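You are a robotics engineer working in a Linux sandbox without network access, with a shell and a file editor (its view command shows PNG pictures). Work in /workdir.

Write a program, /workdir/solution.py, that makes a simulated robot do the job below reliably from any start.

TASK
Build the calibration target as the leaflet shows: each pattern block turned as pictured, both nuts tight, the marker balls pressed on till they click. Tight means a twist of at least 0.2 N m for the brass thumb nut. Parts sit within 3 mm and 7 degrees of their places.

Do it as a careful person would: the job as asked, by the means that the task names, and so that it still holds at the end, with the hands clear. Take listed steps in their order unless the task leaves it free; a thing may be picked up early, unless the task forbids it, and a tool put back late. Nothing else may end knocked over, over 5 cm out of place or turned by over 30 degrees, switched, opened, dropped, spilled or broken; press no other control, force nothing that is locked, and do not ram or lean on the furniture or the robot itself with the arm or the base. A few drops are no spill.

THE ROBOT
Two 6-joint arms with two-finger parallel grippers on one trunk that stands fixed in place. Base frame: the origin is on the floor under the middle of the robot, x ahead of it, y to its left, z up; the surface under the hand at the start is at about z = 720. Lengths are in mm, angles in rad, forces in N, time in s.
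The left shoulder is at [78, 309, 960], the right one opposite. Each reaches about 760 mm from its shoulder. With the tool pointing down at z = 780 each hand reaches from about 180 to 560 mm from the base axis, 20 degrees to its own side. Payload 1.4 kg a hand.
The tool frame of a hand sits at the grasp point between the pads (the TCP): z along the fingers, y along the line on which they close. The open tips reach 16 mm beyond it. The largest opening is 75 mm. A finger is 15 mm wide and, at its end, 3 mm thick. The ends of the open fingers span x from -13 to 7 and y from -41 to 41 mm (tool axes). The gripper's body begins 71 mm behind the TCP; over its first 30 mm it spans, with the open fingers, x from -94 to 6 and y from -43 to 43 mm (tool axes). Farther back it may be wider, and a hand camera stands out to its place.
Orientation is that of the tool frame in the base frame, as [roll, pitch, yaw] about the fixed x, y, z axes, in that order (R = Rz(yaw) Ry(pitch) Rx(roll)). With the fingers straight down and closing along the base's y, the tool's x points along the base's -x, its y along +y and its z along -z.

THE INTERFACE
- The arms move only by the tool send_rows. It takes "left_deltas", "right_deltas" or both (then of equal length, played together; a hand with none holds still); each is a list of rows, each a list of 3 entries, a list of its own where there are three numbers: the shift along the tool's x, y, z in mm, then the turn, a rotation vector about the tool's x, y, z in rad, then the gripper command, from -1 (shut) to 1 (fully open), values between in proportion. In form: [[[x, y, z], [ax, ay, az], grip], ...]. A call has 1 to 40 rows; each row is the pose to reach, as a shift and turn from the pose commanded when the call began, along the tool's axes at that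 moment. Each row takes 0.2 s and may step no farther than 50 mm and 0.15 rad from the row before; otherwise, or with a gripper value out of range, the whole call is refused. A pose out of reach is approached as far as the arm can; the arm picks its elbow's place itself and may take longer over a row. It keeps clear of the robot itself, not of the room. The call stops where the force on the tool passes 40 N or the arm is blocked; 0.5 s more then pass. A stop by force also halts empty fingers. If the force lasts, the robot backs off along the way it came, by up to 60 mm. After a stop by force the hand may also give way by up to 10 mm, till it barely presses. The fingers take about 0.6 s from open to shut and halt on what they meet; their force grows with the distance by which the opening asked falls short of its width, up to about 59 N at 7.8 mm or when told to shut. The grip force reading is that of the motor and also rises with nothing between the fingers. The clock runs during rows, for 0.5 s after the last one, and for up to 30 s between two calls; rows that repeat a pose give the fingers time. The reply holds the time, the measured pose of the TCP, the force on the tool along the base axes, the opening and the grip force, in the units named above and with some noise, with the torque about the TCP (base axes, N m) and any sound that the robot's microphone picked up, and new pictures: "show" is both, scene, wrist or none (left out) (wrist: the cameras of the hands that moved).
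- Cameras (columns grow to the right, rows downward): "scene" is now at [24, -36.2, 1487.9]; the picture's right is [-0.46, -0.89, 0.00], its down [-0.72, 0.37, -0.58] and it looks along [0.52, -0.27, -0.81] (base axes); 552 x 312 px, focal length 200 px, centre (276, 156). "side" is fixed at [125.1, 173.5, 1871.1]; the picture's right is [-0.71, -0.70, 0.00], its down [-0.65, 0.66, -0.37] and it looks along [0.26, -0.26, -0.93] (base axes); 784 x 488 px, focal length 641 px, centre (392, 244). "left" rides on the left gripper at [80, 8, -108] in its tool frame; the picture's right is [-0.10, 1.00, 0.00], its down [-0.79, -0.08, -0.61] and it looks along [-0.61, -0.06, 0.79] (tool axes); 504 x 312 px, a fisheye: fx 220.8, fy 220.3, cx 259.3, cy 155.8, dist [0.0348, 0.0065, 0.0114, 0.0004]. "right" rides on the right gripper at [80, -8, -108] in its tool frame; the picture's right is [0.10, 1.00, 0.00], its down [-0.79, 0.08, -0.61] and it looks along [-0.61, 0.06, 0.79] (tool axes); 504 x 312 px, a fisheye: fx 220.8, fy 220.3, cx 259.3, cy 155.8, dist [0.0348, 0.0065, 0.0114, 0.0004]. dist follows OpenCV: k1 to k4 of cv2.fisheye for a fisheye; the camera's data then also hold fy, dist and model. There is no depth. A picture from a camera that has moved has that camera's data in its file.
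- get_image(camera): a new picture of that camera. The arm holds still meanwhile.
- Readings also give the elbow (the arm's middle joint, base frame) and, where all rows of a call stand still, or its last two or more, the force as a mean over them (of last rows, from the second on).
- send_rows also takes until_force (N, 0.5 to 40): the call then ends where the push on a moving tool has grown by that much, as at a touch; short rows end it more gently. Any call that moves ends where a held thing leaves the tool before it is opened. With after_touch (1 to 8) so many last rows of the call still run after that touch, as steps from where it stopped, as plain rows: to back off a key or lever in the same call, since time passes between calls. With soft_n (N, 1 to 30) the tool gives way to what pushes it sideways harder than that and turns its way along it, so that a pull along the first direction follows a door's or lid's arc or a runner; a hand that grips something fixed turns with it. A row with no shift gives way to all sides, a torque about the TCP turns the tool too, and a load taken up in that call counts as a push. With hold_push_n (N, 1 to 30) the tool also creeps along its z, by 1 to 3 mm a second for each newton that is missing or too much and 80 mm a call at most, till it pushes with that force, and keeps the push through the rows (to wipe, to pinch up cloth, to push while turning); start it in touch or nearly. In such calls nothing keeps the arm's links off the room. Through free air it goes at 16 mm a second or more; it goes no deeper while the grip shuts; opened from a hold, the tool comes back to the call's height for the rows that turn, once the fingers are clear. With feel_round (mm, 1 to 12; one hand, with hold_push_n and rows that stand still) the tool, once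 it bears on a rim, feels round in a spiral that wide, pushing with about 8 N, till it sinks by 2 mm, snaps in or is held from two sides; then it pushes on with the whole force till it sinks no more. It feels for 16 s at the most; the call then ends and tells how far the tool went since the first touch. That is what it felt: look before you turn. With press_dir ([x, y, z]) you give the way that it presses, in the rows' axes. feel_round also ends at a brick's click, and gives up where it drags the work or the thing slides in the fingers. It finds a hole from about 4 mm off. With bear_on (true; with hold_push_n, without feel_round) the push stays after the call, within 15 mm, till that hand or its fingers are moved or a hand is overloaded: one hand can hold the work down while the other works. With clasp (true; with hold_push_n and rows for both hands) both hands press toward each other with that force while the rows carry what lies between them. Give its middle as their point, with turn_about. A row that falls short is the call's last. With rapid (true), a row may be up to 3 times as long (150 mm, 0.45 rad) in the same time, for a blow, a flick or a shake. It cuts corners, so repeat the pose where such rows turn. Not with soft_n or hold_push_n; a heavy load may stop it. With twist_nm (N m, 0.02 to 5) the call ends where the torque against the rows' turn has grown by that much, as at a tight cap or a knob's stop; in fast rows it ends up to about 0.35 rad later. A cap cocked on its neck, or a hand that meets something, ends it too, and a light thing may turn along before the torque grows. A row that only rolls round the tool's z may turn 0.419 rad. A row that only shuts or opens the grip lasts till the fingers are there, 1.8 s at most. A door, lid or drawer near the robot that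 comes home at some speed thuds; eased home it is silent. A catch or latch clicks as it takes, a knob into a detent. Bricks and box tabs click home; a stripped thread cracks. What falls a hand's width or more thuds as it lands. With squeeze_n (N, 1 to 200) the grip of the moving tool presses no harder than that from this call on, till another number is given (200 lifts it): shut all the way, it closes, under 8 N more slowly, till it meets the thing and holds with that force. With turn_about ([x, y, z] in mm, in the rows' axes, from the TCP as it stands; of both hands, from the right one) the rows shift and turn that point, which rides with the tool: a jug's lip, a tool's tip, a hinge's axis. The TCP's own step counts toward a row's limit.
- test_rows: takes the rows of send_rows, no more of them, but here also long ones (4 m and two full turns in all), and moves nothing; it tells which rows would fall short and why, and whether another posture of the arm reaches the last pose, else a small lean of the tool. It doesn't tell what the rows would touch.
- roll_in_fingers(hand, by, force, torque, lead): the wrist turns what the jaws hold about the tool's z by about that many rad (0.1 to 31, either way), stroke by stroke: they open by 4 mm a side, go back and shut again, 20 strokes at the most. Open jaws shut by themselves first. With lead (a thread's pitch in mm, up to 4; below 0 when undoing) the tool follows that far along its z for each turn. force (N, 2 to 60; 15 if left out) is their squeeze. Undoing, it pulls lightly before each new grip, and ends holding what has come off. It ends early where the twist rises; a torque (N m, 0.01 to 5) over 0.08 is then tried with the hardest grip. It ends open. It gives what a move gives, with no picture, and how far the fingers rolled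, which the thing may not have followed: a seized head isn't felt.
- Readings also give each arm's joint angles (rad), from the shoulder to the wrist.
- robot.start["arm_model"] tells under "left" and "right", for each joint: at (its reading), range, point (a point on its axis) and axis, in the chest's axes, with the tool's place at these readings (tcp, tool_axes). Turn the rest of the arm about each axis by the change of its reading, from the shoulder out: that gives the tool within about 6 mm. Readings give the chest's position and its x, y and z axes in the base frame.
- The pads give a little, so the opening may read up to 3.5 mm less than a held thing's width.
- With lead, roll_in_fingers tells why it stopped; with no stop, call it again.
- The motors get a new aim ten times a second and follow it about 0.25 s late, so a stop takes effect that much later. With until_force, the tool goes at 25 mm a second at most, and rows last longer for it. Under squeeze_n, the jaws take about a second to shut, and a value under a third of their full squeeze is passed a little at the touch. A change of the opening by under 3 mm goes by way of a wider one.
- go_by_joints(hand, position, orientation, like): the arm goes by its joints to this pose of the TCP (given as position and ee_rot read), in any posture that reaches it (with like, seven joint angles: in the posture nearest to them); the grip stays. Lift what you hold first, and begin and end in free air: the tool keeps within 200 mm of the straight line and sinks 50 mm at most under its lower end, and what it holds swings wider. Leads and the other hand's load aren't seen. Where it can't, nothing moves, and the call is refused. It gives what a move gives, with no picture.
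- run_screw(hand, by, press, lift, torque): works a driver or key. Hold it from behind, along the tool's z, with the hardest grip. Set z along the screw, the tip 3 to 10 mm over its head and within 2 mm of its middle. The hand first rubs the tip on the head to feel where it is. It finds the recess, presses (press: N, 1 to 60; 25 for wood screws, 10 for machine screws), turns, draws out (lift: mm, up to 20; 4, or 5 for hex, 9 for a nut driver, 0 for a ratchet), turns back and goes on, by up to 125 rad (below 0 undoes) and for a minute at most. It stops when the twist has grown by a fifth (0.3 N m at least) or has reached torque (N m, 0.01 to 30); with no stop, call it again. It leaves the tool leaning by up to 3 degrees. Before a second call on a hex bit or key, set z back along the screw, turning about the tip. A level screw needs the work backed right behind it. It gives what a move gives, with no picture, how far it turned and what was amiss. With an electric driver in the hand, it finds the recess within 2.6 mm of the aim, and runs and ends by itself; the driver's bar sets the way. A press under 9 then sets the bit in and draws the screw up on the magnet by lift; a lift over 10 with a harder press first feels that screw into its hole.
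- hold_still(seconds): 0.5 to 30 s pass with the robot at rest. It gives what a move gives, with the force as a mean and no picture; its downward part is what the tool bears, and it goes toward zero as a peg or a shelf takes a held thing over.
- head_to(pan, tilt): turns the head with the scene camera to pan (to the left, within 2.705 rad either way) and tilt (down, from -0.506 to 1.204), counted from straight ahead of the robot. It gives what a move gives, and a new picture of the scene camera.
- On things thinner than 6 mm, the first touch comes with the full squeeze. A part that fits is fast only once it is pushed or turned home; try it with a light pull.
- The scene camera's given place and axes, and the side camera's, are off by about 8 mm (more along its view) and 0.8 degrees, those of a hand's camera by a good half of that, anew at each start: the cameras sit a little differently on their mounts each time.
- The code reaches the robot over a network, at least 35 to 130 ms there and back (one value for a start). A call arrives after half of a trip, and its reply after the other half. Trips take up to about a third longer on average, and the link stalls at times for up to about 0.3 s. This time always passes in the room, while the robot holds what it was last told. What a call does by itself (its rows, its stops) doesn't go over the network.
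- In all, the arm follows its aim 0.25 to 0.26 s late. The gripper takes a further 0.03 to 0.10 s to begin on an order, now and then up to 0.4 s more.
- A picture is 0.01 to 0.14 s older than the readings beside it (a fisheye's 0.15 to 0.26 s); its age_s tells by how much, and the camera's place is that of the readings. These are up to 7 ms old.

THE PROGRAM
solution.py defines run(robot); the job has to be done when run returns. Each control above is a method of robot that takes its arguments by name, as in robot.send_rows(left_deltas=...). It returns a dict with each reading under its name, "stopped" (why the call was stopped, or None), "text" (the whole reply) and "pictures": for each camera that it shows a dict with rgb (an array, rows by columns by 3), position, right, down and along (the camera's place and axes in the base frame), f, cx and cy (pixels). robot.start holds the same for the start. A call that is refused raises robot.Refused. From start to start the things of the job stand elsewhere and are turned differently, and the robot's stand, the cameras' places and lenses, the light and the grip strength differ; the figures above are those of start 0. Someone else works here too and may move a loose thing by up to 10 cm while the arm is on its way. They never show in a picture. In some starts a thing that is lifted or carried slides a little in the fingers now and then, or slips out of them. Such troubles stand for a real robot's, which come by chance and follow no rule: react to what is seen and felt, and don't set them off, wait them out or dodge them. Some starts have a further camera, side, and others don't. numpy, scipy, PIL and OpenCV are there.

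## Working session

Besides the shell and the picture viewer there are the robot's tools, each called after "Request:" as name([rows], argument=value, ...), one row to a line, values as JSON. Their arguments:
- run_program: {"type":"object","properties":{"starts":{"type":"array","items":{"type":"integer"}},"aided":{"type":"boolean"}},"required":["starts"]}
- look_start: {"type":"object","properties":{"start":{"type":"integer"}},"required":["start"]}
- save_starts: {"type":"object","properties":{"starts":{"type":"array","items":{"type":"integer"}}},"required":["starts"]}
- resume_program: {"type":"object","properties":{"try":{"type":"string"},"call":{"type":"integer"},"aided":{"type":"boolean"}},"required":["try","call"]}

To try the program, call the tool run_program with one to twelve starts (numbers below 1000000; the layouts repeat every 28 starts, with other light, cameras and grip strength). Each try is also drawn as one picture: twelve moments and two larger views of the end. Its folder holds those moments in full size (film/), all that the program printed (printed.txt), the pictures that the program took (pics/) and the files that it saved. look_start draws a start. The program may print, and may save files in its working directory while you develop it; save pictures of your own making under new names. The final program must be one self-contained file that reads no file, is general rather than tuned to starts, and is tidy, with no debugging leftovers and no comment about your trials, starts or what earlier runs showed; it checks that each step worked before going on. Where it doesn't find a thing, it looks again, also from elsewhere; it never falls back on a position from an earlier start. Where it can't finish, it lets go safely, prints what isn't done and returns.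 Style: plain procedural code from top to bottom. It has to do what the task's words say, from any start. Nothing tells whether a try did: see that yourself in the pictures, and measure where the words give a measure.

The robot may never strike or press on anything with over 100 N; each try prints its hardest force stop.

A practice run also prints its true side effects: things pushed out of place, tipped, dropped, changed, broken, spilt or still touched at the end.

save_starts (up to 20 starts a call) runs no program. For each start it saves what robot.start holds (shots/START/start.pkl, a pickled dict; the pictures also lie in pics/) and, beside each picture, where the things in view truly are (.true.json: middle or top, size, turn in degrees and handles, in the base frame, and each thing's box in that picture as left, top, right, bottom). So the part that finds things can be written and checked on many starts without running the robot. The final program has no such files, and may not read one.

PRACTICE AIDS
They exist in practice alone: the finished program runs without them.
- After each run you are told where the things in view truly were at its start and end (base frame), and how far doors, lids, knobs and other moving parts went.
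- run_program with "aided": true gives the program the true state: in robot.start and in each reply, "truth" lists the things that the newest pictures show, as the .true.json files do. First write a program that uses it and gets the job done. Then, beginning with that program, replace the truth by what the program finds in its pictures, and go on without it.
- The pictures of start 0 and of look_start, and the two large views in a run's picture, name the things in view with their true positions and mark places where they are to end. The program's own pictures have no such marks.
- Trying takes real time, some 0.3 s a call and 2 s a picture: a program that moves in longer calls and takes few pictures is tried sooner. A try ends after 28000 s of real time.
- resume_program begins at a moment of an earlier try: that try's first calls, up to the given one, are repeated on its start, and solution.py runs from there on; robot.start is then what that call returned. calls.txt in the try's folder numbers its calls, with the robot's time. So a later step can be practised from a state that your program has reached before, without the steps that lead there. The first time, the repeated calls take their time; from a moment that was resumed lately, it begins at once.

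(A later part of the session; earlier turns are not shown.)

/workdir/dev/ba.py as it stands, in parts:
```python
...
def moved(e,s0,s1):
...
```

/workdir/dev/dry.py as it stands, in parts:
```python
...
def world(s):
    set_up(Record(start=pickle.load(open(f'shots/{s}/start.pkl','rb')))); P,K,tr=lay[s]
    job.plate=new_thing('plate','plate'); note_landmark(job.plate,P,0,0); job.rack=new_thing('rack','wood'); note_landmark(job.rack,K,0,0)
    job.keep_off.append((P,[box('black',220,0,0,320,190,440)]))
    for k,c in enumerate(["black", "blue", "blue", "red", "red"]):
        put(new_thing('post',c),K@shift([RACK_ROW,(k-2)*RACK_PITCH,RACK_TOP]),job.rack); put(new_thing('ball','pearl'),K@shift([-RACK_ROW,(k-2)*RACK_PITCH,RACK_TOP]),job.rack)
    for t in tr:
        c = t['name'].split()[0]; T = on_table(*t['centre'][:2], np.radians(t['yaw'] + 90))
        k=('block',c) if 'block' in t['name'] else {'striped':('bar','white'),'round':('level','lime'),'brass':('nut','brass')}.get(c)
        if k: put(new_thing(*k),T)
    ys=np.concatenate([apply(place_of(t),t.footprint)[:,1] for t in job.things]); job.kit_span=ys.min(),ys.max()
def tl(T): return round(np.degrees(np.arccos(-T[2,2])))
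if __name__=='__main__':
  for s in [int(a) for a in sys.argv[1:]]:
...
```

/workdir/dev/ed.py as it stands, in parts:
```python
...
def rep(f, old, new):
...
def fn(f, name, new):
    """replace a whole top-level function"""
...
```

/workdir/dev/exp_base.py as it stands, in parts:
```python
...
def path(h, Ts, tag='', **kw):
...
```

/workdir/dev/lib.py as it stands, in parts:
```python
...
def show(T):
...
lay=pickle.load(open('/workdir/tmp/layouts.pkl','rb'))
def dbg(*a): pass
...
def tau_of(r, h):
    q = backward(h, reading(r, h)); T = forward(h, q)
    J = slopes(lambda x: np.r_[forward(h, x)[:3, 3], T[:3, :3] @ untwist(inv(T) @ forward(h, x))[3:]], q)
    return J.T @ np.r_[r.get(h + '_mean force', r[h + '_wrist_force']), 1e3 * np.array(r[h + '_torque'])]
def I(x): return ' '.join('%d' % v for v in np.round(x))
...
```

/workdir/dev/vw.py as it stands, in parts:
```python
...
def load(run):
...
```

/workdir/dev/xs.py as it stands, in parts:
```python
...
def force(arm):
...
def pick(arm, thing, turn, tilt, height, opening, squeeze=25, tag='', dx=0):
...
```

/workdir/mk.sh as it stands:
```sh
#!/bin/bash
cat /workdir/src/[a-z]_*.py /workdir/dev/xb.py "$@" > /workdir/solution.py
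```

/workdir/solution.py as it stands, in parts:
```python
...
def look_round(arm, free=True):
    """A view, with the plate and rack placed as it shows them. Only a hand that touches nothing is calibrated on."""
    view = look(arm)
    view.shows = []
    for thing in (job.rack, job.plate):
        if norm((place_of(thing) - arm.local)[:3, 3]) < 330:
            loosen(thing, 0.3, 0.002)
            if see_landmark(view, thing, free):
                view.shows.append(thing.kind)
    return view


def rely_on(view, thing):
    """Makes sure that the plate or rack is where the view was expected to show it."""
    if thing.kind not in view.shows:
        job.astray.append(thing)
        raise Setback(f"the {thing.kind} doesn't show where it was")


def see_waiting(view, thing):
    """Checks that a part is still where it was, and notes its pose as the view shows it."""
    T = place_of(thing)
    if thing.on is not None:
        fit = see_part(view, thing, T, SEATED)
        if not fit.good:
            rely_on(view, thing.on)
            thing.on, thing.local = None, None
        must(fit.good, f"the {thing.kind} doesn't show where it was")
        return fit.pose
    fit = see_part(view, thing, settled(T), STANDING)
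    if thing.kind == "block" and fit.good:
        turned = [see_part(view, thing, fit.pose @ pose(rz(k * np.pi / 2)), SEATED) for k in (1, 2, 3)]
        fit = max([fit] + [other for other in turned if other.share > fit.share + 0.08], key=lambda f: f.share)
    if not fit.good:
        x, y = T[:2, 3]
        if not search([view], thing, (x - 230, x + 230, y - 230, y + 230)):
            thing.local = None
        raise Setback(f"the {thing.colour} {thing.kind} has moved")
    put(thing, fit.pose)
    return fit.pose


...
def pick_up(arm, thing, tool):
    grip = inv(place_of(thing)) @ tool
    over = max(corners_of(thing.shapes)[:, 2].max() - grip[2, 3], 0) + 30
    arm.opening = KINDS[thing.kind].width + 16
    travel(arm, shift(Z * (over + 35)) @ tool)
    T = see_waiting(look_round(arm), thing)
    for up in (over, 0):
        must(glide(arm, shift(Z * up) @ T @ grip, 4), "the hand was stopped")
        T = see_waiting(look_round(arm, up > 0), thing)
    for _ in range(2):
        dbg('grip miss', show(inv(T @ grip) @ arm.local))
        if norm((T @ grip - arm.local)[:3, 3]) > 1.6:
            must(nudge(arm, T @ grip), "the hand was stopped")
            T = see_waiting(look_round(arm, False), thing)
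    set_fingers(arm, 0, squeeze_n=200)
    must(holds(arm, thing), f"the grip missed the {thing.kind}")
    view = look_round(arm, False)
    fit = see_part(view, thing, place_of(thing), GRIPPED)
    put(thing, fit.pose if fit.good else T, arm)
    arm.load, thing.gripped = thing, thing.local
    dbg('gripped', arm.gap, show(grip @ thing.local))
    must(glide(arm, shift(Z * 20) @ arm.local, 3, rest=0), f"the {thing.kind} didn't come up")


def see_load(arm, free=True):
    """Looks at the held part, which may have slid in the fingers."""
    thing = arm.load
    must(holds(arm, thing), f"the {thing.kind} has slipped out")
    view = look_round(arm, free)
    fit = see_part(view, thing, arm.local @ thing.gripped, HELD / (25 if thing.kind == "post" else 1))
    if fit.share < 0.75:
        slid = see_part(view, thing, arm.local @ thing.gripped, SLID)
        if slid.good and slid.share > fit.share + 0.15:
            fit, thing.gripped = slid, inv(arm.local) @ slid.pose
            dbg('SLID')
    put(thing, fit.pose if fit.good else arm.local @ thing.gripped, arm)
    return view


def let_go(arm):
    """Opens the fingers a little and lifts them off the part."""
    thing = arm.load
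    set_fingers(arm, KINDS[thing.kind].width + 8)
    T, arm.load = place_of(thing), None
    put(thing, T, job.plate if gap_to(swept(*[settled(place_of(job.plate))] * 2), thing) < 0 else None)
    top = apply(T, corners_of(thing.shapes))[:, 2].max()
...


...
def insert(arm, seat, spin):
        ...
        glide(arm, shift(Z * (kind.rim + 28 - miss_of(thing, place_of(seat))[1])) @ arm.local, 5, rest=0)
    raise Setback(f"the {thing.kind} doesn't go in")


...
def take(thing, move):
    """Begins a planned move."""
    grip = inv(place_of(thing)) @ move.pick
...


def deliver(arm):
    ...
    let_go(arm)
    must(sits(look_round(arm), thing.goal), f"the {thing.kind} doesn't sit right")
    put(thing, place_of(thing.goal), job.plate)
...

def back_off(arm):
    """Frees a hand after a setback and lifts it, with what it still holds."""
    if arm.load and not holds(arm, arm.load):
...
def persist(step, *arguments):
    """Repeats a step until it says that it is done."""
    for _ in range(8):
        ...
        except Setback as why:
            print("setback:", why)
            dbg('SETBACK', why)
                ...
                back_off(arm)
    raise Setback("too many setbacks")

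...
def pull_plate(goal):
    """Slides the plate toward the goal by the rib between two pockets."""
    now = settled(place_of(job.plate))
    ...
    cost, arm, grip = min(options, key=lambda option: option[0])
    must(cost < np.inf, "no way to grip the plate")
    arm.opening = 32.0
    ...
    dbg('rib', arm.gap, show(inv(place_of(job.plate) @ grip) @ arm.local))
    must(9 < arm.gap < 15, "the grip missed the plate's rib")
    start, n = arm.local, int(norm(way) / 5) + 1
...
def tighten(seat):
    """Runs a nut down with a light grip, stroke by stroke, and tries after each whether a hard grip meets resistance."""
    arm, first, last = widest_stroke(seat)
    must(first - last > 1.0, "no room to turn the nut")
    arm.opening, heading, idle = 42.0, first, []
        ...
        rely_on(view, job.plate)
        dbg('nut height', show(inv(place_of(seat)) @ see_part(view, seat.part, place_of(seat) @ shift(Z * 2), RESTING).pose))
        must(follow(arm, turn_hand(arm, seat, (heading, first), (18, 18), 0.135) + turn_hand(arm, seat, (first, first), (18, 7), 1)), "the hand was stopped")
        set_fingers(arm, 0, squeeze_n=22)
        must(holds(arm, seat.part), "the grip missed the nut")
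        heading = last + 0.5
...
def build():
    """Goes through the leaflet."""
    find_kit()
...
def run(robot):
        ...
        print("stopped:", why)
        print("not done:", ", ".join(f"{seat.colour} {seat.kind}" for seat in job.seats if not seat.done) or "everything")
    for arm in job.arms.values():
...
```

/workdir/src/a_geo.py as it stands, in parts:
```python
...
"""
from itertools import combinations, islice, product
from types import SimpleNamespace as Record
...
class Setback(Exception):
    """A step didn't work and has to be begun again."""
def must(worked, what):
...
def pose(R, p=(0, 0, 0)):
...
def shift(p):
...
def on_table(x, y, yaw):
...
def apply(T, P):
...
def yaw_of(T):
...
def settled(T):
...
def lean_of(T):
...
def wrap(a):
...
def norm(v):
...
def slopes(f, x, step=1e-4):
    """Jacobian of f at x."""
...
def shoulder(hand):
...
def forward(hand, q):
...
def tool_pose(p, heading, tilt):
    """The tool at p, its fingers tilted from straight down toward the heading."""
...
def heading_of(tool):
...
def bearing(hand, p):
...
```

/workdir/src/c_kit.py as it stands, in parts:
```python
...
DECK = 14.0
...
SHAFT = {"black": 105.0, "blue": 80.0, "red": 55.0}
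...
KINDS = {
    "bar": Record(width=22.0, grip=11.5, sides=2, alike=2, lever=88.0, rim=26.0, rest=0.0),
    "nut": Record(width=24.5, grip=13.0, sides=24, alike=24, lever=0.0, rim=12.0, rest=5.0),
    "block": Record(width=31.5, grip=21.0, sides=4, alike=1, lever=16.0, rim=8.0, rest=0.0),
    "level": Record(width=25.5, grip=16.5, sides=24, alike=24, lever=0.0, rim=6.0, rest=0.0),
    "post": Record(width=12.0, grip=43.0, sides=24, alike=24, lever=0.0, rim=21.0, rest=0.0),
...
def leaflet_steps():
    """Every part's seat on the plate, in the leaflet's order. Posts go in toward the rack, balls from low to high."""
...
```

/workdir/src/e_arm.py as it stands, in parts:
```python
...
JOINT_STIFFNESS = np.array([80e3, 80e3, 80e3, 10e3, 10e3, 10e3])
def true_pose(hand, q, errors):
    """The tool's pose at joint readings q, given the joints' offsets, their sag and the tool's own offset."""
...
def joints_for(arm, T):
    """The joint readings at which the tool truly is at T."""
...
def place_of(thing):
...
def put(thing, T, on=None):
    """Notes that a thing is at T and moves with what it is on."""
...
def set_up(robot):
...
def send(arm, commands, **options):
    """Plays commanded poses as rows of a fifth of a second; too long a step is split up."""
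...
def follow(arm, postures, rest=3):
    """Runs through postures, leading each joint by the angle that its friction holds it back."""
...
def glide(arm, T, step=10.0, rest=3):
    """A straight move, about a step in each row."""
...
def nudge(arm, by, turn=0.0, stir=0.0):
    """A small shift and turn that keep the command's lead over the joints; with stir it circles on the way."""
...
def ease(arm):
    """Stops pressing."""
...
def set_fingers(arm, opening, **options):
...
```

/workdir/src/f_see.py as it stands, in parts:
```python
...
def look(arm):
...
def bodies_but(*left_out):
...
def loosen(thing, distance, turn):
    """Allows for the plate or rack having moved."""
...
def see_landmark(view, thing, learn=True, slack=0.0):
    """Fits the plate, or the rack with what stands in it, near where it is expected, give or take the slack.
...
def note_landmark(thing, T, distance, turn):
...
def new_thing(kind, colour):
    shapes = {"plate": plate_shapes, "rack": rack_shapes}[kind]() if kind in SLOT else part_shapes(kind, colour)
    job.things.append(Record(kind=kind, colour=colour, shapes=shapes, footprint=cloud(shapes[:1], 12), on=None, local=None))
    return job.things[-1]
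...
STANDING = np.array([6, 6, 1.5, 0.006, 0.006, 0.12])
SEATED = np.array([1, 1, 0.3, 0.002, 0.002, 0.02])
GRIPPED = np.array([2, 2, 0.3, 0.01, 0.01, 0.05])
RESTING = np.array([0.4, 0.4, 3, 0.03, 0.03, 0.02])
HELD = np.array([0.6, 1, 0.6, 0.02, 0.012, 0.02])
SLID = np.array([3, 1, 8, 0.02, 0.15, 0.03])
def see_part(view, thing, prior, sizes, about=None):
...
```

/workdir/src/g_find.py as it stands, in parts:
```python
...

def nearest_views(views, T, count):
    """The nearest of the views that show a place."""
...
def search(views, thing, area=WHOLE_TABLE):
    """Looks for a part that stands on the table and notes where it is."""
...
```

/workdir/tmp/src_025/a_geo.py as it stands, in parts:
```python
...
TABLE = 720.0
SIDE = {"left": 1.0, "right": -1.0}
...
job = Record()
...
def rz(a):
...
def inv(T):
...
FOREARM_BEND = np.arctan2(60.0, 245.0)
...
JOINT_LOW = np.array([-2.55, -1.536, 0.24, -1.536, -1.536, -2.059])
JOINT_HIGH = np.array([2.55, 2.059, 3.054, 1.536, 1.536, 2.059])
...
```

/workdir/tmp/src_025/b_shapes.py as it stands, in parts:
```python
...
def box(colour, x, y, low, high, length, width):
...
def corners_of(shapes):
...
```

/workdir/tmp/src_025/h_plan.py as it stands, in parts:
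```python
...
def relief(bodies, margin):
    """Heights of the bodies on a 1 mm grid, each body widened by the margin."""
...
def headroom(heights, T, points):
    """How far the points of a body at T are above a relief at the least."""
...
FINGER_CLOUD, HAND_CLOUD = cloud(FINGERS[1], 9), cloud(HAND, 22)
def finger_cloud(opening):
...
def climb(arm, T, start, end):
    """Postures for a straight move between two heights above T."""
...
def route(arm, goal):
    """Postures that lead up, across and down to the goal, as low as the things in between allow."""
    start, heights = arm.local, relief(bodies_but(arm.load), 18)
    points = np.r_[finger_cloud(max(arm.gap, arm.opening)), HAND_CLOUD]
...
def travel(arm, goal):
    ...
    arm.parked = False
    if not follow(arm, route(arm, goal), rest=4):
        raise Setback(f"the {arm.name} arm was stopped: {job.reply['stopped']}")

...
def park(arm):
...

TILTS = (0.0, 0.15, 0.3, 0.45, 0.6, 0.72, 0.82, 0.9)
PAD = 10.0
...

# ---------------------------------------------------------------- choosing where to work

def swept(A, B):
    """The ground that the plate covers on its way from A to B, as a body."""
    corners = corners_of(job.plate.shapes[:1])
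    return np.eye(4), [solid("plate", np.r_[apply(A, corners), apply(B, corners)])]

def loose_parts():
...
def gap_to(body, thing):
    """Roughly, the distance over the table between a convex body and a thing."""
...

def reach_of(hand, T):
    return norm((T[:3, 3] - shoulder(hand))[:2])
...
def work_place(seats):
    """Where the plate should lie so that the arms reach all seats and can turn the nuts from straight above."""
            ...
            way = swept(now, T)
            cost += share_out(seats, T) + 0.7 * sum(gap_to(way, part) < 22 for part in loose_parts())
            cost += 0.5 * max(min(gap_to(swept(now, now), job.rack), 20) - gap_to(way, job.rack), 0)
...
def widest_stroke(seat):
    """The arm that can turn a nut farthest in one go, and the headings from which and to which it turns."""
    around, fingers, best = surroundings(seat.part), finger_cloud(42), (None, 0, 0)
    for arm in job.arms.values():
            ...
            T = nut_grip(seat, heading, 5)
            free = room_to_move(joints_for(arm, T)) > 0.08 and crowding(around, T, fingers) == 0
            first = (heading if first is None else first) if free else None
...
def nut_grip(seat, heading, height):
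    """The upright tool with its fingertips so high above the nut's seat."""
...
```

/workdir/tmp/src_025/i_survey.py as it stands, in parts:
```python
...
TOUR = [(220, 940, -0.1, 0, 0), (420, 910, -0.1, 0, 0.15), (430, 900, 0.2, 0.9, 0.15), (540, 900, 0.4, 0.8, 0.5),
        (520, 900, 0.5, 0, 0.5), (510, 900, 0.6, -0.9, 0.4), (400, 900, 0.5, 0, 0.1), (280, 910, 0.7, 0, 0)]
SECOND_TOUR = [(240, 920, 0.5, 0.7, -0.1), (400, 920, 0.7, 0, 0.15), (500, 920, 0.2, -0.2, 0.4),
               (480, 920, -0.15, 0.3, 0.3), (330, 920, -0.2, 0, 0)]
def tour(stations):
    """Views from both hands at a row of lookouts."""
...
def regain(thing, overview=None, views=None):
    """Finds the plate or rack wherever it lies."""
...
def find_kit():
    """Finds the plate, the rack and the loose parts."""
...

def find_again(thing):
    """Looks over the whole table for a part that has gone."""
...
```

```bash
cd /workdir; cat > tmp/e.py <<'E'
import sys; sys.path.insert(0,'dev')
from ed import *
rep('f','HELD = np.array([0.6, 1, 0.6,','HELD = np.array([0.6, 1, 2,')
rep('h','start, heights = arm.local, relief(bodies_but(arm.load), 18)','start, heights = arm.local, np.maximum(relief(bodies_but(arm.load), 18), TABLE + 14)')
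rep('h','''    if not follow(arm, route(arm, goal), rest=4):
        raise Setback(f"the {arm.name} arm was stopped: {job.reply['stopped']}")''','''    must(follow(arm, route(arm, goal), rest=4), f"the {arm.name} arm was stopped")''')
s=open('src/h_plan.py').read()
a=s.index('TILTS = ('); b=s.index('# ---------------------------------------------------------------- choosing where to work')
s=s[:a]+'''TILT_STEP = np.pi / 22


def grip_points(kind, colour):
    """Where a part may be held: the place on it, how far beyond the TCP that lies, and a surcharge."""
    point = Z * KINDS[kind].grip
    if kind == "post":
        return [(Z * z, 10, 0.002 * z) for z in sorted({max(SHAFT[colour] - 45, point[2]), SHAFT[colour] - 12})]
    off_middle = [(point + X * x, 10, 0.7) for x in (-40, 40)] if kind == "bar" else []
    return [(point, 10, 0.0), (point, 13, 1.0)] + off_middle


@cache
def holds_on(kind, colour):
    """Every hold on a part: a key that like holds share, a surcharge, and the tool's pose in the part's frame."""
    sides, alike, holds = KINDS[kind].sides, KINDS[kind].alike, []
    for n, ((point, depth, surcharge), step) in enumerate(product(grip_points(kind, colour), range(44))):
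        grip = tool_pose(point, 0, step * TILT_STEP) @ shift(-Z * depth)
        holds += [((n, side % (sides // alike)), surcharge, pose(rz(np.pi / 2 + 2 * np.pi * side / sides)) @ grip)
                  for side in range(sides)]
    keys, surcharges, poses = zip(*holds)
    return keys, np.array(surcharges), np.array(poses)


def strain(arm, T):
    """A cost that grows toward the joints' ends and toward a straight elbow."""
    q = joints_for(arm, T)
    room, bend = min((q - JOINT_LOW).min(), (JOINT_HIGH - q).min()), q[2] - FOREARM_BEND
    return 0.004 / room ** 2 + 0.15 / bend ** 3 if room > 0.055 and bend > 0.3 else np.inf


def surroundings(*left_out):
    return {margin: relief(bodies_but(*left_out), margin) for margin in (2, 7, 15)}


def crowding(around, T, opening):
    """A cost for the hand being near other things."""
    fingers = finger_cloud(opening)
    if headroom(around[2], T, fingers) < 0.5 or headroom(around[7], T, HAND_CLOUD) < 4:
        return np.inf
    return 0.25 * (headroom(around[7], T, fingers) < 0.5) + 0.25 * (headroom(around[15], T, HAND_CLOUD) < 14)


def effort(arm, tool, thing, T, around, plays):
    """The cost of holding a thing that is at T, and the play by which the jaws then open."""
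    kind, cost = KINDS[thing.kind], strain(arm, tool)
    if cost == np.inf:
        return cost, 0
    sight = np.linspace((tool @ arm.mount)[:3, 3], T[:3, 3] + Z * (kind.rim + 4), 30)[:-6]
    cost += 0.5 * (headroom(around[2], np.eye(4), sight) < 0)
    return min((cost + crowding(around, tool, kind.width + play) + 0.08 * (plays[0] - play), play) for play in plays)


def grips(thing, T, around, plays=(16, 9)):
    """The ways to hold a thing that is at T: the cheapest one for each arm and key."""
    keys, surcharges, poses = holds_on(thing.kind, thing.colour)
    tools, ways = T @ poses, {}
    tilt, cant = np.arctan2(-tools[:, 2, 0], -tools[:, 2, 2]), tools[:, 2, 1]
    for arm in job.arms.values():
        askew = wrap(heading_of(tools.transpose(1, 2, 0)) - bearing(arm.name, T[:3, 3]))
        costs = surcharges + (tilt - 0.25) ** 2 + 0.04 * askew ** 2 + 10 * cant ** 2
        usable = np.flatnonzero((np.abs(askew) < 2.2) & (np.abs(cant) < 0.3) & (tilt > -0.8) & (tilt < 1.05))
        for k in usable[np.argsort(costs[usable])]:
            best = ways.get((arm.name, keys[k]), IMPOSSIBLE).cost
            if costs[k] < best:
                cost, play = effort(arm, tools[k], thing, T, around, plays)
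                if costs[k] + cost < best:
                    ways[arm.name, keys[k]] = Record(cost=costs[k] + cost, arm=arm, grip=poses[k], play=play)
    return ways


def best_move(here, there, care):
    """The cheapest hold that works at both ends; care is the weight of the second end."""
    moves = [Record(cost=0.6 * here[key].cost + care * there[key].cost, pick=here[key], drop=there[key])
             for key in here if key in there]
    return min(moves, key=lambda move: move.cost, default=IMPOSSIBLE)


def free_spots(thing, hands, reserved=()):
    """Places with room round them on the part of the table that the kit covers, the handiest first."""
    spots = np.array(list(product(range(260, 600, 25), np.arange(*job.kit_span, 25), [TABLE])))
    awkward = sum(np.abs(norm((spots - shoulder(hand))[:, :2]) - 380) for hand in hands)
    spots = spots[np.argsort(norm(spots - place_of(thing)[:3, 3]) + 3 * awkward)]
    yaws = np.arange(0, 2 * np.pi / KINDS[thing.kind].alike - 0.01, np.pi / 6)
    for margin in (26, 12):
        heights = relief(bodies_but(thing) + list(reserved), margin)
        for (x, y, _), yaw in product(spots, yaws):
            T = on_table(x, y, yaw)
            if headroom(heights, T, thing.footprint) > -0.5 and on_known_table(apply(T, thing.footprint)) \\
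                    and all(250 < reach_of(hand, T) < 540 for hand in hands):
                yield Record(on=None, local=T)


def on_known_table(P):
    return P[:, 0].min() > 230 and job.kit_span[0] < P[:, 1].min() and P[:, 1].max() < job.kit_span[1]


def stations(thing, hands, reserved):
    """Some places where a part may wait: empty sockets for a post, else spots on the table."""
    if thing.kind == "post":
        return [seat for seat in job.seats if seat.kind == "post" and not seat.filled]
    teams = [[hand] for hand in hands] + [list(SIDE)]
    count = 16 + 120 // KINDS[thing.kind].sides
    return [spot for team in teams for spot in islice(free_spots(thing, team, reserved), 0, count, 2)]


def plan_detour(thing, here, there, around, reserved=()):
    """A move to a place from which the thing's seat is reached well."""
    best = IMPOSSIBLE
    for goal in stations(thing, {hand for hand, _ in here}, reserved) if here else []:
        ways = grips(thing, place_of(goal), around)
        move = best_move(here, ways, 0.6)
        cost = move.cost + min(best_move(ways, there, 1.5).cost, 20) + norm((place_of(goal) - place_of(thing))[:3, 3]) / 2000
        if cost < best.cost:
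            best = Record(cost=cost, pick=move.pick, drop=move.drop, goal=goal)
    return best


def plan_move(thing, seat):
    """The move that takes a thing to its seat, or else to a place where it can be gripped anew."""
    around = surroundings(thing)
    here, there = grips(thing, place_of(thing), around), grips(thing, place_of(seat), around, [8])
    move = Record(**vars(best_move(here, there, 1.5)), goal=seat)
    if here and there and move.cost > 0.6 * cheapest(here) + 1.5 * cheapest(there) + 0.7:
        detour = plan_detour(thing, here, there, around)
        if detour.cost + 0.4 < move.cost:
            return detour
    return move


def cheapest(ways):
    return min(way.cost for way in ways.values())


'''+s[b:]
open('src/h_plan.py','w').write(s)
rep('h','TILT_STEP = np.pi / 22\n','TILT_STEP = np.pi / 22\nIMPOSSIBLE = Record(cost=np.inf)\n')
rep('h','''    teams = [[hand] for hand in hands] + [list(SIDE)]
    count = 16 + 120 // KINDS[thing.kind].sides
    return [spot for team in teams for spot in islice(free_spots(thing, team, reserved), 0, count, 2)]''','''    teams = [[hand] for hand in SIDE if hand in hands] + [list(SIDE)]
    return [spot for team in teams for spot in islice(free_spots(thing, team, reserved), 144 // KINDS[thing.kind].sides)]''')
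rep('h','around, fingers, best = surroundings(seat.part), finger_cloud(42), (None, 0, 0)','around, best = surroundings(seat.part), (None, 0, 0)')
rep('h','crowding(around, T, fingers) == 0','crowding(around, T, 42) == 0')
rep('h','0.7 * sum(gap_to(way, part) < 22 for part in loose_parts())','0.7 * len(in_the_way(now, T))')
rep('h','''def reach_of(''','''def in_the_way(A, B):
    """The loose parts that the plate would meet or crowd on its way from A to B."""
    way, end = swept(A, B), swept(B, B)
    return [part for part in loose_parts() if gap_to(way, part) < 12 or gap_to(end, part) < 24]


def reach_of(''')
rep('a','from itertools','from functools import cache\nfrom itertools')
E
python3 tmp/e.py
cat > src/j_do.py <<'E'


# ---------------------------------------------------------------- keeping track

def look_round(arm, free=True):
    """A view, with the plate and rack placed as it shows them. Only a hand that touches nothing is calibrated on."""
    view = look(arm)
    view.lacks = []
    for thing in (job.rack, job.plate):
        if norm((place_of(thing) - arm.local)[:3, 3]) < 330:
            loosen(thing, 0.3, 0.002)
            if see_landmark(view, thing, free) is False and not see_landmark(view, thing, free, slack=12):
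                view.lacks.append(thing.kind)
    return view


def rely_on(view, thing):
    """Makes sure that the plate or rack is where the view was expected to show it."""
    if thing.kind in view.lacks:
        job.astray.append(thing)
        raise Setback(f"the {thing.kind} doesn't show where it was")


def lose(thing):
    thing.last, thing.on, thing.local = place_of(thing), None, None


def see_waiting(view, thing):
    """Checks that a part is still where it was, and gives its pose as the view shows it."""
    T = place_of(thing)
    if thing.on is not None:
        fit = see_part(view, thing, T, SEATED)
        if not fit.good:
            rely_on(view, thing.on)
            lose(thing)
        must(fit.good, f"the {thing.kind} doesn't show where it was")
        return fit.pose
    fit = see_part(view, thing, settled(T), STANDING)
    if thing.kind == "block" and fit.good:
        turned = [see_part(view, thing, fit.pose @ pose(rz(k * np.pi / 2)), SEATED) for k in (1, 2, 3)]
        fit = max([fit] + [other for other in turned if other.share > fit.share + 0.08], key=lambda f: f.share)
    if not fit.good:
        lose(thing)
        search([view], thing, square(T, 230))
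        raise Setback(f"the {thing.colour} {thing.kind} has moved")
    put(thing, fit.pose)
    return fit.pose


def see_neighbours(view, T):
    """Notices when one of the loose parts round a place has been moved."""
    for thing in loose_parts():
        was = thing.local
        if norm((was - T)[:2, 3]) < 200:
            fit = see_part(view, thing, settled(was), STANDING)
            if fit.sought > 20 and fit.share < 0.3 and search([view], thing, square(was, 140)):
                must(norm((thing.local - was)[:2, 3]) < 20, f"the {thing.colour} {thing.kind} has moved")


def holds(arm, thing):
    return -4.5 < arm.gap - KINDS[thing.kind].width < 4


def see_load(arm, free=True):
    """Looks at the held part, which may have slid in the fingers."""
    thing = arm.load
    must(holds(arm, thing), f"the {thing.kind} has slipped out")
    view = look_round(arm, free)
    prior, pads = arm.local @ thing.gripped, pose(rz(heading_of(arm.local)), apply(arm.local, Z * 10))
    fit = see_part(view, thing, prior, HELD, pads)
    if fit.share < 0.75:
        slid = see_part(view, thing, prior, SLID, pads)
        if slid.good and slid.share > fit.share + 0.15 and slid.count > fit.count + 8:
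            fit, thing.gripped = slid, inv(arm.local) @ slid.pose
            dbg('SLID')
    put(thing, fit.pose if fit.good else prior, arm)
    return view


def sits(view, seat, thing):
    """Whether the view shows a part upright in a seat."""
    T = place_of(seat) @ shift(Z * KINDS[seat.kind].rest)
    fit = see_part(view, thing, T, RESTING)
    local = inv(T) @ fit.pose
    dbg('sits', '%.2f/%d' % (fit.share, fit.count), show(local))
    return fit.good and norm(local[:2, 3]) < 2 and local[2, 3] < 3 and lean_of(local) < 0.09


# ---------------------------------------------------------------- picking up and putting down

def home_in(arm, aim):
    """Corrects the open hand's place by eye; aim tells from a view where the tool should be.
    The shoulder sticks on small moves up, so a hand that is too low comes down anew."""
    for tries_left in range(5, -1, -1):
        goal = aim(look_round(arm, False))
        miss = (goal - arm.local)[:3, 3]
        dbg('grip miss', miss)
        if norm(miss) < 1.8 or not tries_left:
            break
        if miss[2] > 1.4:
            glide(arm, shift(Z * 16) @ goal, 5, rest=1)
            glide(arm, shift(Z * 3) @ goal, 3)
        else:
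            nudge(arm, miss - Z * max(miss[2], 0))
    must(norm(miss) < 4, "the hand doesn't get to its place")


def pick_up(thing, way):
    arm, grip = way.arm, way.grip
    tool = place_of(thing) @ grip
    over = max(top_of(thing) - tool[2, 3], 0) + 30
    arm.opening = KINDS[thing.kind].width + way.play
    travel(arm, shift(Z * (over + 35)) @ tool)
    view = look_round(arm)
    T = see_waiting(view, thing)
    see_neighbours(view, T)
    glide(arm, shift(Z * over) @ T @ grip, 5)
    glide(arm, shift(Z * 1.0) @ see_waiting(look_round(arm), thing) @ grip, 4)
    home_in(arm, lambda view: see_waiting(view, thing) @ grip)
    set_fingers(arm, 0, squeeze_n=200)
    must(holds(arm, thing), f"the grip missed the {thing.kind}")
    fit = see_part(look_round(arm, False), thing, place_of(thing), GRIPPED)
    put(thing, fit.pose if fit.good else arm.local @ inv(grip), arm)
    arm.load, thing.gripped = thing, thing.local
    dbg('gripped', arm.gap, show(thing.local @ grip))
    glide(arm, shift(Z * 20) @ arm.local, 3, rest=0)


def top_of(thing):
    return apply(place_of(thing), corners_of(thing.shapes))[:, 2].max()


def let_go(arm):
    """Opens the fingers a little and lifts them off the part."""
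    thing, T = arm.load, place_of(arm.load)
    ease(arm)
    set_fingers(arm, KINDS[thing.kind].width + 8)
    put(thing, T, job.plate if gap_to(swept(*[settled(place_of(job.plate))] * 2), thing) < 0 else None)
    arm.load = None
    glide(arm, shift(Z * (top_of(thing) + 35 - arm.local[2, 3])) @ arm.local, 5)


def set_down(arm, T):
    thing = arm.load
    travel(arm, shift(Z * 40) @ T @ inv(thing.local))
    see_neighbours(see_load(arm), T)
    glide(arm, shift(-Z * 3) @ T @ inv(thing.local), 3)
    let_go(arm)
    see_waiting(look_round(arm), thing)


def see_miss(arm, seat, free):
    """How the held part stands to a seat: the level way and the turn that it lacks, and its height."""
    see_load(arm, free)
    goal, T, lever = place_of(seat) @ arm.load.spin, place_of(arm.load), KINDS[seat.kind].lever
    local = inv(goal) @ T
    turn = -yaw_of(local) if abs(yaw_of(local)) * lever > 0.6 else 0.0
    dbg('  at', show(inv(place_of(seat)) @ T @ inv(arm.load.spin)), np.round(job.reply[arm.name + '_wrist_force']), job.sounds)
    return Record(way=-goal[:3, :2] @ local[:2, 3], turn=turn, height=local[2, 3] + lever * abs(local[2, 1]),
                  size=norm(local[:2, 3]) + lever * abs(turn))


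def enter(arm, seat):
    """Lines the held part up just over its seat and lowers it. Where it lands on the rim, it is slid and stirred."""
    pushes = 0
    for n in range(12):
        miss = see_miss(arm, seat, not pushes)
        above = miss.height - KINDS[seat.kind].rim
        if above < -3 or "snap" in job.sounds:
            return True
        if pushes == 4:
            break
        if pushes or above < 1 or (above < 4.5 and miss.size < 0.6 + 0.12 * n):
            down = 1.5 if pushes else max(above, 0) + 5
            pushes += 1
        else:
            down = 0.8 * max(above - 2.5, 0)
        nudge(arm, miss.way - Z * down, miss.turn, stir=2.0 * pushes - 1 if pushes > 2 else 0)
    return False


def press_home(arm, seat):
    """Pushes a part that has entered its seat down: a ball till it clicks, others till they can only drop home."""
    kind = KINDS[seat.kind]
    height = (inv(place_of(seat)) @ place_of(arm.load))[2, 3]
    for _ in range(4):
        if "snap" in job.sounds if seat.kind == "ball" else height < kind.rest + 1.5:
            return True
        nudge(arm, -Z * (max(height - kind.rest, 0) + 3))
        height = see_miss(arm, seat, False).height
    return "snap" in job.sounds if seat.kind == "ball" else height < (kind.rim + kind.rest) / 2


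def insert(arm, seat):
    """Puts the held part into a seat; tells whether it went in."""
    thing, rim = arm.load, KINDS[seat.kind].rim

    def over_rim(up):
        return shift(Z * (rim + up)) @ place_of(seat) @ thing.spin @ inv(thing.local)

    travel(arm, over_rim(32))
    for _ in range(5):
        rely_on(see_load(arm), job.plate)
        job.sounds = ""
        glide(arm, over_rim(8), 4)
        if enter(arm, seat) and press_home(arm, seat):
            return True
        dbg('RETRY', seat.kind)
        glide(arm, shift(Z * (over_rim(22) - arm.local)[2, 3]) @ arm.local, 5)
    return False


def put_aside(arm):
    """Sets the held part down on a free spot, as it lies in the fingers now."""
    thing, around, options = arm.load, surroundings(arm.load), []
    kind = KINDS[thing.kind]
    for spot, k in product(islice(free_spots(thing, [arm.name]), 60), range(kind.alike)):
        T = spot.local @ pose(rz(2 * np.pi * k / kind.alike))
        options.append((effort(arm, T @ inv(thing.local), thing, T, around, [16])[0], T))
    cost, T = min(options, key=lambda option: option[0], default=(np.inf, None))
    must(cost < np.inf, f"no place to put the {thing.kind} down")
    set_down(arm, T)


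def take(thing, move):
    """Begins a planned move."""
    tool = place_of(thing) @ move.pick.grip; dbg('MOVE', thing.kind, thing.colour, move.pick.arm.name, round(move.cost, 2), 'tilt', round(np.degrees(np.arctan2(-tool[2, 0], -tool[2, 2]))), show(place_of(thing))[[0, 1, 5]], '->', show(place_of(move.goal))[[0, 1, 2]], 'clock', job.reply['clock'], 'cpu', round(time.process_time()))
    thing.goal, thing.spin = move.goal, move.drop.grip @ inv(move.pick.grip)
    pick_up(thing, move.pick)


def deliver(arm):
    """Takes the held part to where it was bound, or puts it aside if it doesn't go there."""
    thing, goal = arm.load, arm.load.goal
    if goal is None:
        put_aside(arm)
    elif goal.on is None:
        thing.goal = None
        set_down(arm, goal.local @ thing.spin)
    elif insert(arm, goal):
        let_go(arm)
        in_place = "pop" not in job.sounds if thing.kind == "ball" else sits(look_round(arm), goal, thing)
        if not in_place:
            lose(thing)
            raise Setback(f"the {thing.kind} doesn't sit right")
        put(thing, place_of(goal), job.plate)
        goal.filled = goal.part is thing
    else:
        thing.goal = None
        raise Setback(f"the {thing.kind} doesn't go in")


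def back_off(arm):
    """Frees a hand after a setback and lifts it, with what it still holds."""
    if arm.load and not holds(arm, arm.load):
        lose(arm.load)
        arm.load = None
    if not arm.load and arm.opening == 0:
        set_fingers(arm, arm.gap + 10)
    if not arm.parked:
        follow(arm, climb(arm, arm.local, 0, np.clip(900 - arm.local[2, 3], 5, 60)))


def persist(step, *arguments):
    """Repeats a step until it says that it is done."""
    setbacks = 0
    for _ in range(30):
        try:
            while job.astray:
                regain(job.astray[-1])
                job.astray.pop()
            for arm in job.arms.values():
                if arm.load:
                    deliver(arm)
            if step(*arguments):
                return
        except Setback as why:
            print("setback:", why)
            dbg('SETBACK', why)
            for arm in job.arms.values():
                back_off(arm)
            setbacks += 1
            if setbacks == PATIENCE:
                break
    raise Setback("too many setbacks")


PATIENCE = 8


# ---------------------------------------------------------------- the leaflet's steps

def pulled(arm, T, force):
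    """The pose to command so that the soft arm, at T, pulls with a force."""
    q = joints_for(arm, T)
    return forward(arm.name, q + slopes(lambda x: true_pose(arm.name, x, job.errors)[:3, 3], q).T @ force / JOINT_STIFFNESS)


def pull_plate(now, goal):
    """Slides the plate toward the goal by the rib between two pockets."""
    way, around, options = (goal - now)[:3, 3], surroundings(job.plate), []
    dbg('PULL', show(now), show(goal))
    for arm, y, tilt in product(job.arms.values(), (-23, 23), (0.3, 0.45, 0.6, 0.72)):
        grip = tool_pose([-62, y, DECK + 1.5], 0, tilt) @ shift([-6, 0, -17])
        lever = abs(np.cross([-62, y, 0], way)[2]) / norm(way)
        cost = sum(strain(arm, T @ grip) + crowding(around, T @ grip, 32) for T in (now, goal))
        options.append((cost + 8 * (tilt - 0.55) ** 2 + lever / 100, arm, grip))
    cost, arm, grip = min(options, key=lambda option: option[0])
    must(cost < np.inf, "no way to grip the plate")
    arm.opening = 32.0
    travel(arm, shift(Z * 55) @ now @ grip)
    for up in (22, 1):
        view = look_round(arm)
        rely_on(view, job.plate)
        see_neighbours(view, goal)
        glide(arm, shift(Z * up) @ place_of(job.plate) @ grip, 4)
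    home_in(arm, lambda view: place_of(job.plate) @ grip)
    set_fingers(arm, 0, squeeze_n=200)
    dbg('rib', arm.gap, show(inv(place_of(job.plate) @ grip) @ arm.local))
    must(9 < arm.gap < 15, "the grip missed the plate's rib")
    start, n = arm.local, int(norm(way) / 5) + 1
    shares = [0] * 4 + [k / n for k in range(n)] + [1] * 8
    pulls = [3, 6, 9, 12] + [12] * (n + 4) + [9, 6, 3, 0]
    send(arm, [pulled(arm, shift(way * share) @ start, way / norm(way) * pull) for share, pull in zip(shares, pulls)])
    note_landmark(job.plate, arm.local @ inv(start) @ now, 8, 0.06)
    ease(arm)
    set_fingers(arm, 32)
    glide(arm, shift(Z * 80) @ arm.local)
    rely_on(look_round(arm), job.plate)


def place_plate(goal):
    """Brings the plate within easy reach, having cleared its way."""
    now = settled(place_of(job.plate))
    if norm((goal - now)[:3, 3]) < 22:
        return True
    for seat in job.seats:
        thing = seat.part
        if thing.local is None:
            find_again(seat)
        if any(thing is other for other in in_the_way(now, goal)):
            around = surroundings(thing)
            there = grips(thing, goal @ seat.local, surroundings(*job.things), [8])
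            move = plan_detour(thing, grips(thing, place_of(thing), around), there, around, [swept(now, goal, 14)])
            if move.cost < np.inf:
                take(thing, move)
                return False
    pull_plate(now, goal)
    return False


def seat_part(seat):
    if not seat.filled and seat.part.local is None:
        find_again(seat)
    if not seat.filled:
        move = plan_move(seat.part, seat)
        must(move.cost < np.inf, f"no way to grip the {seat.kind}")
        take(seat.part, move)
    return seat.filled


def twist_on(arm):
    return job.reply[arm.name + "_torque"][2]


def turn_hand(arm, seat, headings, heights, pace):
    n = int(max(abs(headings[1] - headings[0]) / pace, abs(heights[1] - heights[0]) / 2.5)) + 2
    return [joints_for(arm, nut_grip(seat, *step)) for step in np.linspace(*zip(headings, heights), n)]


def tighten(seat):
    """Runs a nut down with a light grip, stroke by stroke, and tries after each whether a hard grip meets resistance."""
    arm, first, last = widest_stroke(seat)
    must(first - last > 1.0, "no room to turn the nut")
    arm.opening, heading, idle, twists = 42.0, first, [], [0]
    travel(arm, nut_grip(seat, first, 45))
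    rely_on(look_round(arm), job.plate)
    glide(arm, nut_grip(seat, first, 18), 4)
    for _ in range(int(70 / (first - last - 0.4))):
        view = look_round(arm)
        rely_on(view, job.plate)
        fit = see_part(view, seat.part, place_of(seat) @ shift(Z * 2), RESTING)
        height = (inv(place_of(seat)) @ fit.pose)[2, 3]
        dbg('nut height', round(height, 1))
        if max(twists) > 0.33 and height < 1:
            glide(arm, shift(Z * 35) @ arm.local, 5)
            return True
        back = turn_hand(arm, seat, (heading, first), (18, 18), 0.135) + turn_hand(arm, seat, (first, first), (18, 7), 1)
        must(follow(arm, back), "the hand was stopped")
        set_fingers(arm, 0, squeeze_n=22)
        must(holds(arm, seat.part), "the grip missed the nut")
        heading = last + 0.5
        must(follow(arm, turn_hand(arm, seat, (first, heading), (5, 5), 0.12)), "the hand was stopped")
        idle.append(twist_on(arm))
        set_fingers(arm, 0, squeeze_n=200)
        twists = []
        for turn in (0.15, 0.07, 0.07, 0.07, 0.07, 0.07):
            follow(arm, turn_hand(arm, seat, (heading, heading - turn), (5, 5), 0.05))
            heading -= turn
            twists.append(twist_on(arm) - min(np.median(idle), 0.1))
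            if not 0.12 < twists[-1] < 0.42:
                break
        dbg('stroke', idle[-1], np.round(twists, 2).tolist(), arm.gap, show(inv(nut_grip(seat, heading, 5)) @ arm.local))
        ease(arm)
        set_fingers(arm, 42)
    return False


def build():
    """Goes through the leaflet."""
    find_kit()
    job.seats = leaflet_steps()
    persist(place_plate, work_place(job.seats))
    for seat in job.seats:
        persist(seat_part, seat)
        if seat.kind == "nut":
            persist(tighten, seat)
        seat.done = True


def run(robot):
    set_up(robot)
    try:
        build()
    except (Setback, robot.Refused) as why:
        print("stopped:", why)
        print("not done:", ", ".join(f"{seat.colour} {seat.kind}" for seat in job.seats if not seat.done) or "everything")
    for arm in job.arms.values():
        try:
            if arm.load:
                put_aside(arm)
        except (Setback, robot.Refused) as why:
            print("while letting go:", why)
        park(arm)
E
cat > tmp/e.py <<'E'
import sys; sys.path.insert(0,'dev')
from ed import *
rep('h','''def swept(A, B):
    """The ground that the plate covers on its way from A to B, as a body."""
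    corners = corners_of(job.plate.shapes[:1])
''','''def swept(A, B, margin=0):
    """The ground that the plate covers on its way from A to B, as a body."""
    corners = corners_of(job.plate.shapes[:1])
    corners += np.sign(corners) * [margin, margin, 0]
''')
rep('g','''def nearest_views(''','''def square(T, half):
    x, y = T[:2, 3]
    return x - half, x + half, y - half, y + half


def nearest_views(''')
fn('i','find_again','''
def close_views(p):
    """Views of a place from nearby and from several sides."""
    arm = min(job.arms.values(), key=lambda arm: reach_of(arm.name, shift(p)))
    arm.opening, heights, views = 75.0, relief(bodies_but(), 18), []
    for turn in (-0.9, 0, 0.9):
        heading = bearing(arm.name, p) + turn
        tools = [tool_pose([*p[:2], TABLE + height], heading, tilt) @ shift(-X * ahead)
                 for height, ahead, tilt in product((110, 140, 180), (0, -40, -80), (0.1, 0.3, 0.5, 0.7))]
        clear = (T for T in tools if strain(arm, T) < 3 and headroom(heights, T, np.r_[finger_cloud(75), HAND_CLOUD]) > 18)
        for tool in islice(clear, 1):
            travel(arm, tool)
            views.append(look_round(arm))
    return views


def find_again(seat):
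    """Looks for a part that has gone: first round the place where it was last, then over the whole table."""
    thing = seat.part
    if thing.last is not None:
        views = close_views(thing.last[:3, 3])
        if thing.kind != "ball" and views and sits(views[-1], seat, thing):
            put(thing, place_of(seat), job.plate)
            seat.filled = True
        if seat.filled or search(views, thing, square(thing.last, 200)):
            return
    must(any(search(tour(stations), thing) for stations in (SECOND_TOUR, TOUR)),
         f"the {thing.colour} {thing.kind} isn't to be found")
''')
rep('f','on=None, local=None))','on=None, local=None, last=None))')
s=open('dev/dry.py').read()
s=s[:s.index("if __name__")]+'''def tl(T): return round(np.degrees(np.arctan2(-T[2,0],-T[2,2])))
if __name__=='__main__':
  for s in [int(a) for a in sys.argv[1:]]:
    t0=time.time(); world(s); seats=job.seats=leaflet_steps(); W=work_place(seats); now=place_of(job.plate); way=swept(now,W)
    out=[f'{s}: {lay[s][0][0,3]:.0f},{lay[s][0][1,3]:.0f}->{W[0,3]:.0f},{W[1,3]:.0f}']
    for seat in seats:
        t=seat.part
        if any(t is o for o in in_the_way(now,W)):
            ar=surroundings(t); m=plan_detour(t,grips(t,place_of(t),ar),grips(t,W@seat.local,surroundings(*job.things),[8]),ar,[swept(now,W,14)])
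            out.append(f'{t.kind[:2]}{m.cost:.0f}')
            if m.cost<np.inf: put(t,m.goal.local)
    put(job.plate,W); out.append('|')
    for seat in seats:
        t=seat.part
        for k in range(4):
            m=plan_move(t,seat)
            if m.cost==np.inf: out.append('FAIL'+t.kind); break
            tilt=tl(place_of(t)@m.pick.grip)
            if m.goal is not seat or m.cost>1.5 or not 0<=tilt<40: out.append(f'{t.kind[:2]}{tilt}'+('' if m.goal is seat else '>')+(f'({m.cost:.1f})' if m.cost>1.5 else ''))
            if m.goal is seat: break
            put(t,place_of(m.goal),m.goal.on)
        put(t,place_of(seat),job.plate); seat.filled=True
        if t.kind=='nut':
            a,f,l=widest_stroke(seat)
            if f-l<2.5: out.append(f'[{f-l:.1f}]')
    print(*out,round(time.time()-t0),flush=True)
'''
open('dev/dry.py','w').write(s.replace("[box('black',220,0,0,320,190,440)]","LEAFLET"))
E
python3 tmp/e.py; export OMP_NUM_THREADS=1 OPENBLAS_NUM_THREADS=1; python3 --version; (timeout 560 python3 dev/dry.py 0 1 2 3 4 5 6 7 8 9 10 11 12 13 > tmp/d1.txt 2>&1 & timeout 560 python3 dev/dry.py 14 15 16 17 18 19 20 21 22 23 24 25 26 27 > tmp/d2.txt 2>&1; wait); cat tmp/d1.txt tmp/d2.txt
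```

```text
Python 3.13.15
0: 546,-96->425,-120 ba0 nu0 bl0 bl0 | bl41 po33> po25> ba16> ba41 ba41 36
1: 538,16->425,0 bl0 bl0 bl0 | bl25> po41 ba41 26
2: 562,78->425,15 ba0 bl0 bl0 | bl49> ba41 25
3: 536,-104->425,-135 ba0 bl0 le0 | bl25> po25> po25> ba41 29
4: 542,-64->425,0 ba0 bl0 le0 | bl25> po41 ba41 24
5: 590,-98->425,-60 ba0 nu0 bl0 | bl41 po25> po41 22
6: 620,-88->425,-45 ba0 bl0 bl0 | bl41> le41 po41 ba16> 28
7: 526,-98->425,-60 bl0 | FAILbar bl25> po25> po41 ba41 14
8: 584,-52->425,-45 ba0 bl0 bl0 | le41 po41 22
9: 638,20->425,0 bl0 bl0 | FAILnut bl33> FAILblock le49(2.0) po41 ba41 17
10: 552,58->425,45 ba0 bl0 | bl8> 20
11: 590,-40->425,-30 ba0 bl0 le0 | bl16> po41 26
12: 552,-2->425,-15 ba0 nu0 bl0 | bl33> po41 23
13: 638,40->425,-30 ba0 bl0 bl0 bl0 | po41 ba41 26
14: 538,-138->425,-150 ba0 le0 | po49 po33> ba41 20
15: 582,-116->425,-60 ba0 nu0 bl0 le0 | po25> po41 ba41 28
16: 522,-8->425,-15 bl0 bl0 | bl0> po41 ba41 22
17: 578,-44->425,-60 bl0 bl0 bl0 | ba41(2.1) bl41 po25> po41 24
18: 600,-94->425,-135 ba0 nu0 bl0 | bl41> le49(1.6) po25> po25> ba41 33
19: 620,-102->425,-60 ba0 bl0 le0 | nu49(3.2) nu49 bl25> po25> po41 ba41 26
20: 540,-46->425,-15 ba0 | po41 10
21: 592,-142->425,-165 ba0 bl0 bl0 bl0 | po41 po41 ba41 28
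22: 554,-8->425,-15 ba0 bl0 | bl16> po41 ba41 22
23: 632,-4->425,-15 ba0 bl0 | bl33> FAILblock bl49> po41 ba41 24
24: 616,52->425,30 ba0 bl0 le0 | 21
25: 588,52->425,15 ba0 nu0 bl0 | bl41 le41 ba41 22
26: 548,-58->425,-45 nu0 bl0 bl0 le0 | po41 22
27: 604,-90->425,-120 ba0 nu0 bl0 bl0 le0 | po25> po25> ba41 ba41 34
```

```bash
cd /workdir; cat > dev/xg.py <<'E'

# dev: go on with the next step after a failed one
class GiveUp(Exception): pass
_persist, _find_again = persist, find_again
def find_again(seat):
    try: _find_again(seat)
    except Setback as why:
        if 'to be found' in str(why): raise GiveUp(why)
        raise
def persist(step, *a):
    if step is tighten and not a[0].filled: return
    if step is seat_part and a[0].kind == 'ball' and not any(s.kind == 'post' and s.filled and norm((s.local - a[0].local)[:2, 3]) < 1 for s in job.seats): return
    try: _persist(step, *a)
    except (Setback, GiveUp) as why:
        dbg('!! GAVE UP', why); print('GAVE UP', why)
        for arm in job.arms.values():
            if arm.load: put_aside(arm)
E
./mk.sh dev/xg.py; python3 -c "
import ast,builtins,sys
src=open('solution.py').read(); t=ast.parse(src); ns={}; exec(src,ns)
bound={n.id for n in ast.walk(t) if isinstance(n,ast.Name) and isinstance(n.ctx,ast.Store)}|{a.arg for a in ast.walk(t) if isinstance(a,ast.arg)}|{n.name for n in ast.walk(t) if isinstance(n,(ast.FunctionDef,ast.ExceptHandler))}
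print({n.id for n in ast.walk(t) if isinstance(n,ast.Name)}-bound-set(ns)-set(dir(builtins)))
"
```

```text
set()
```

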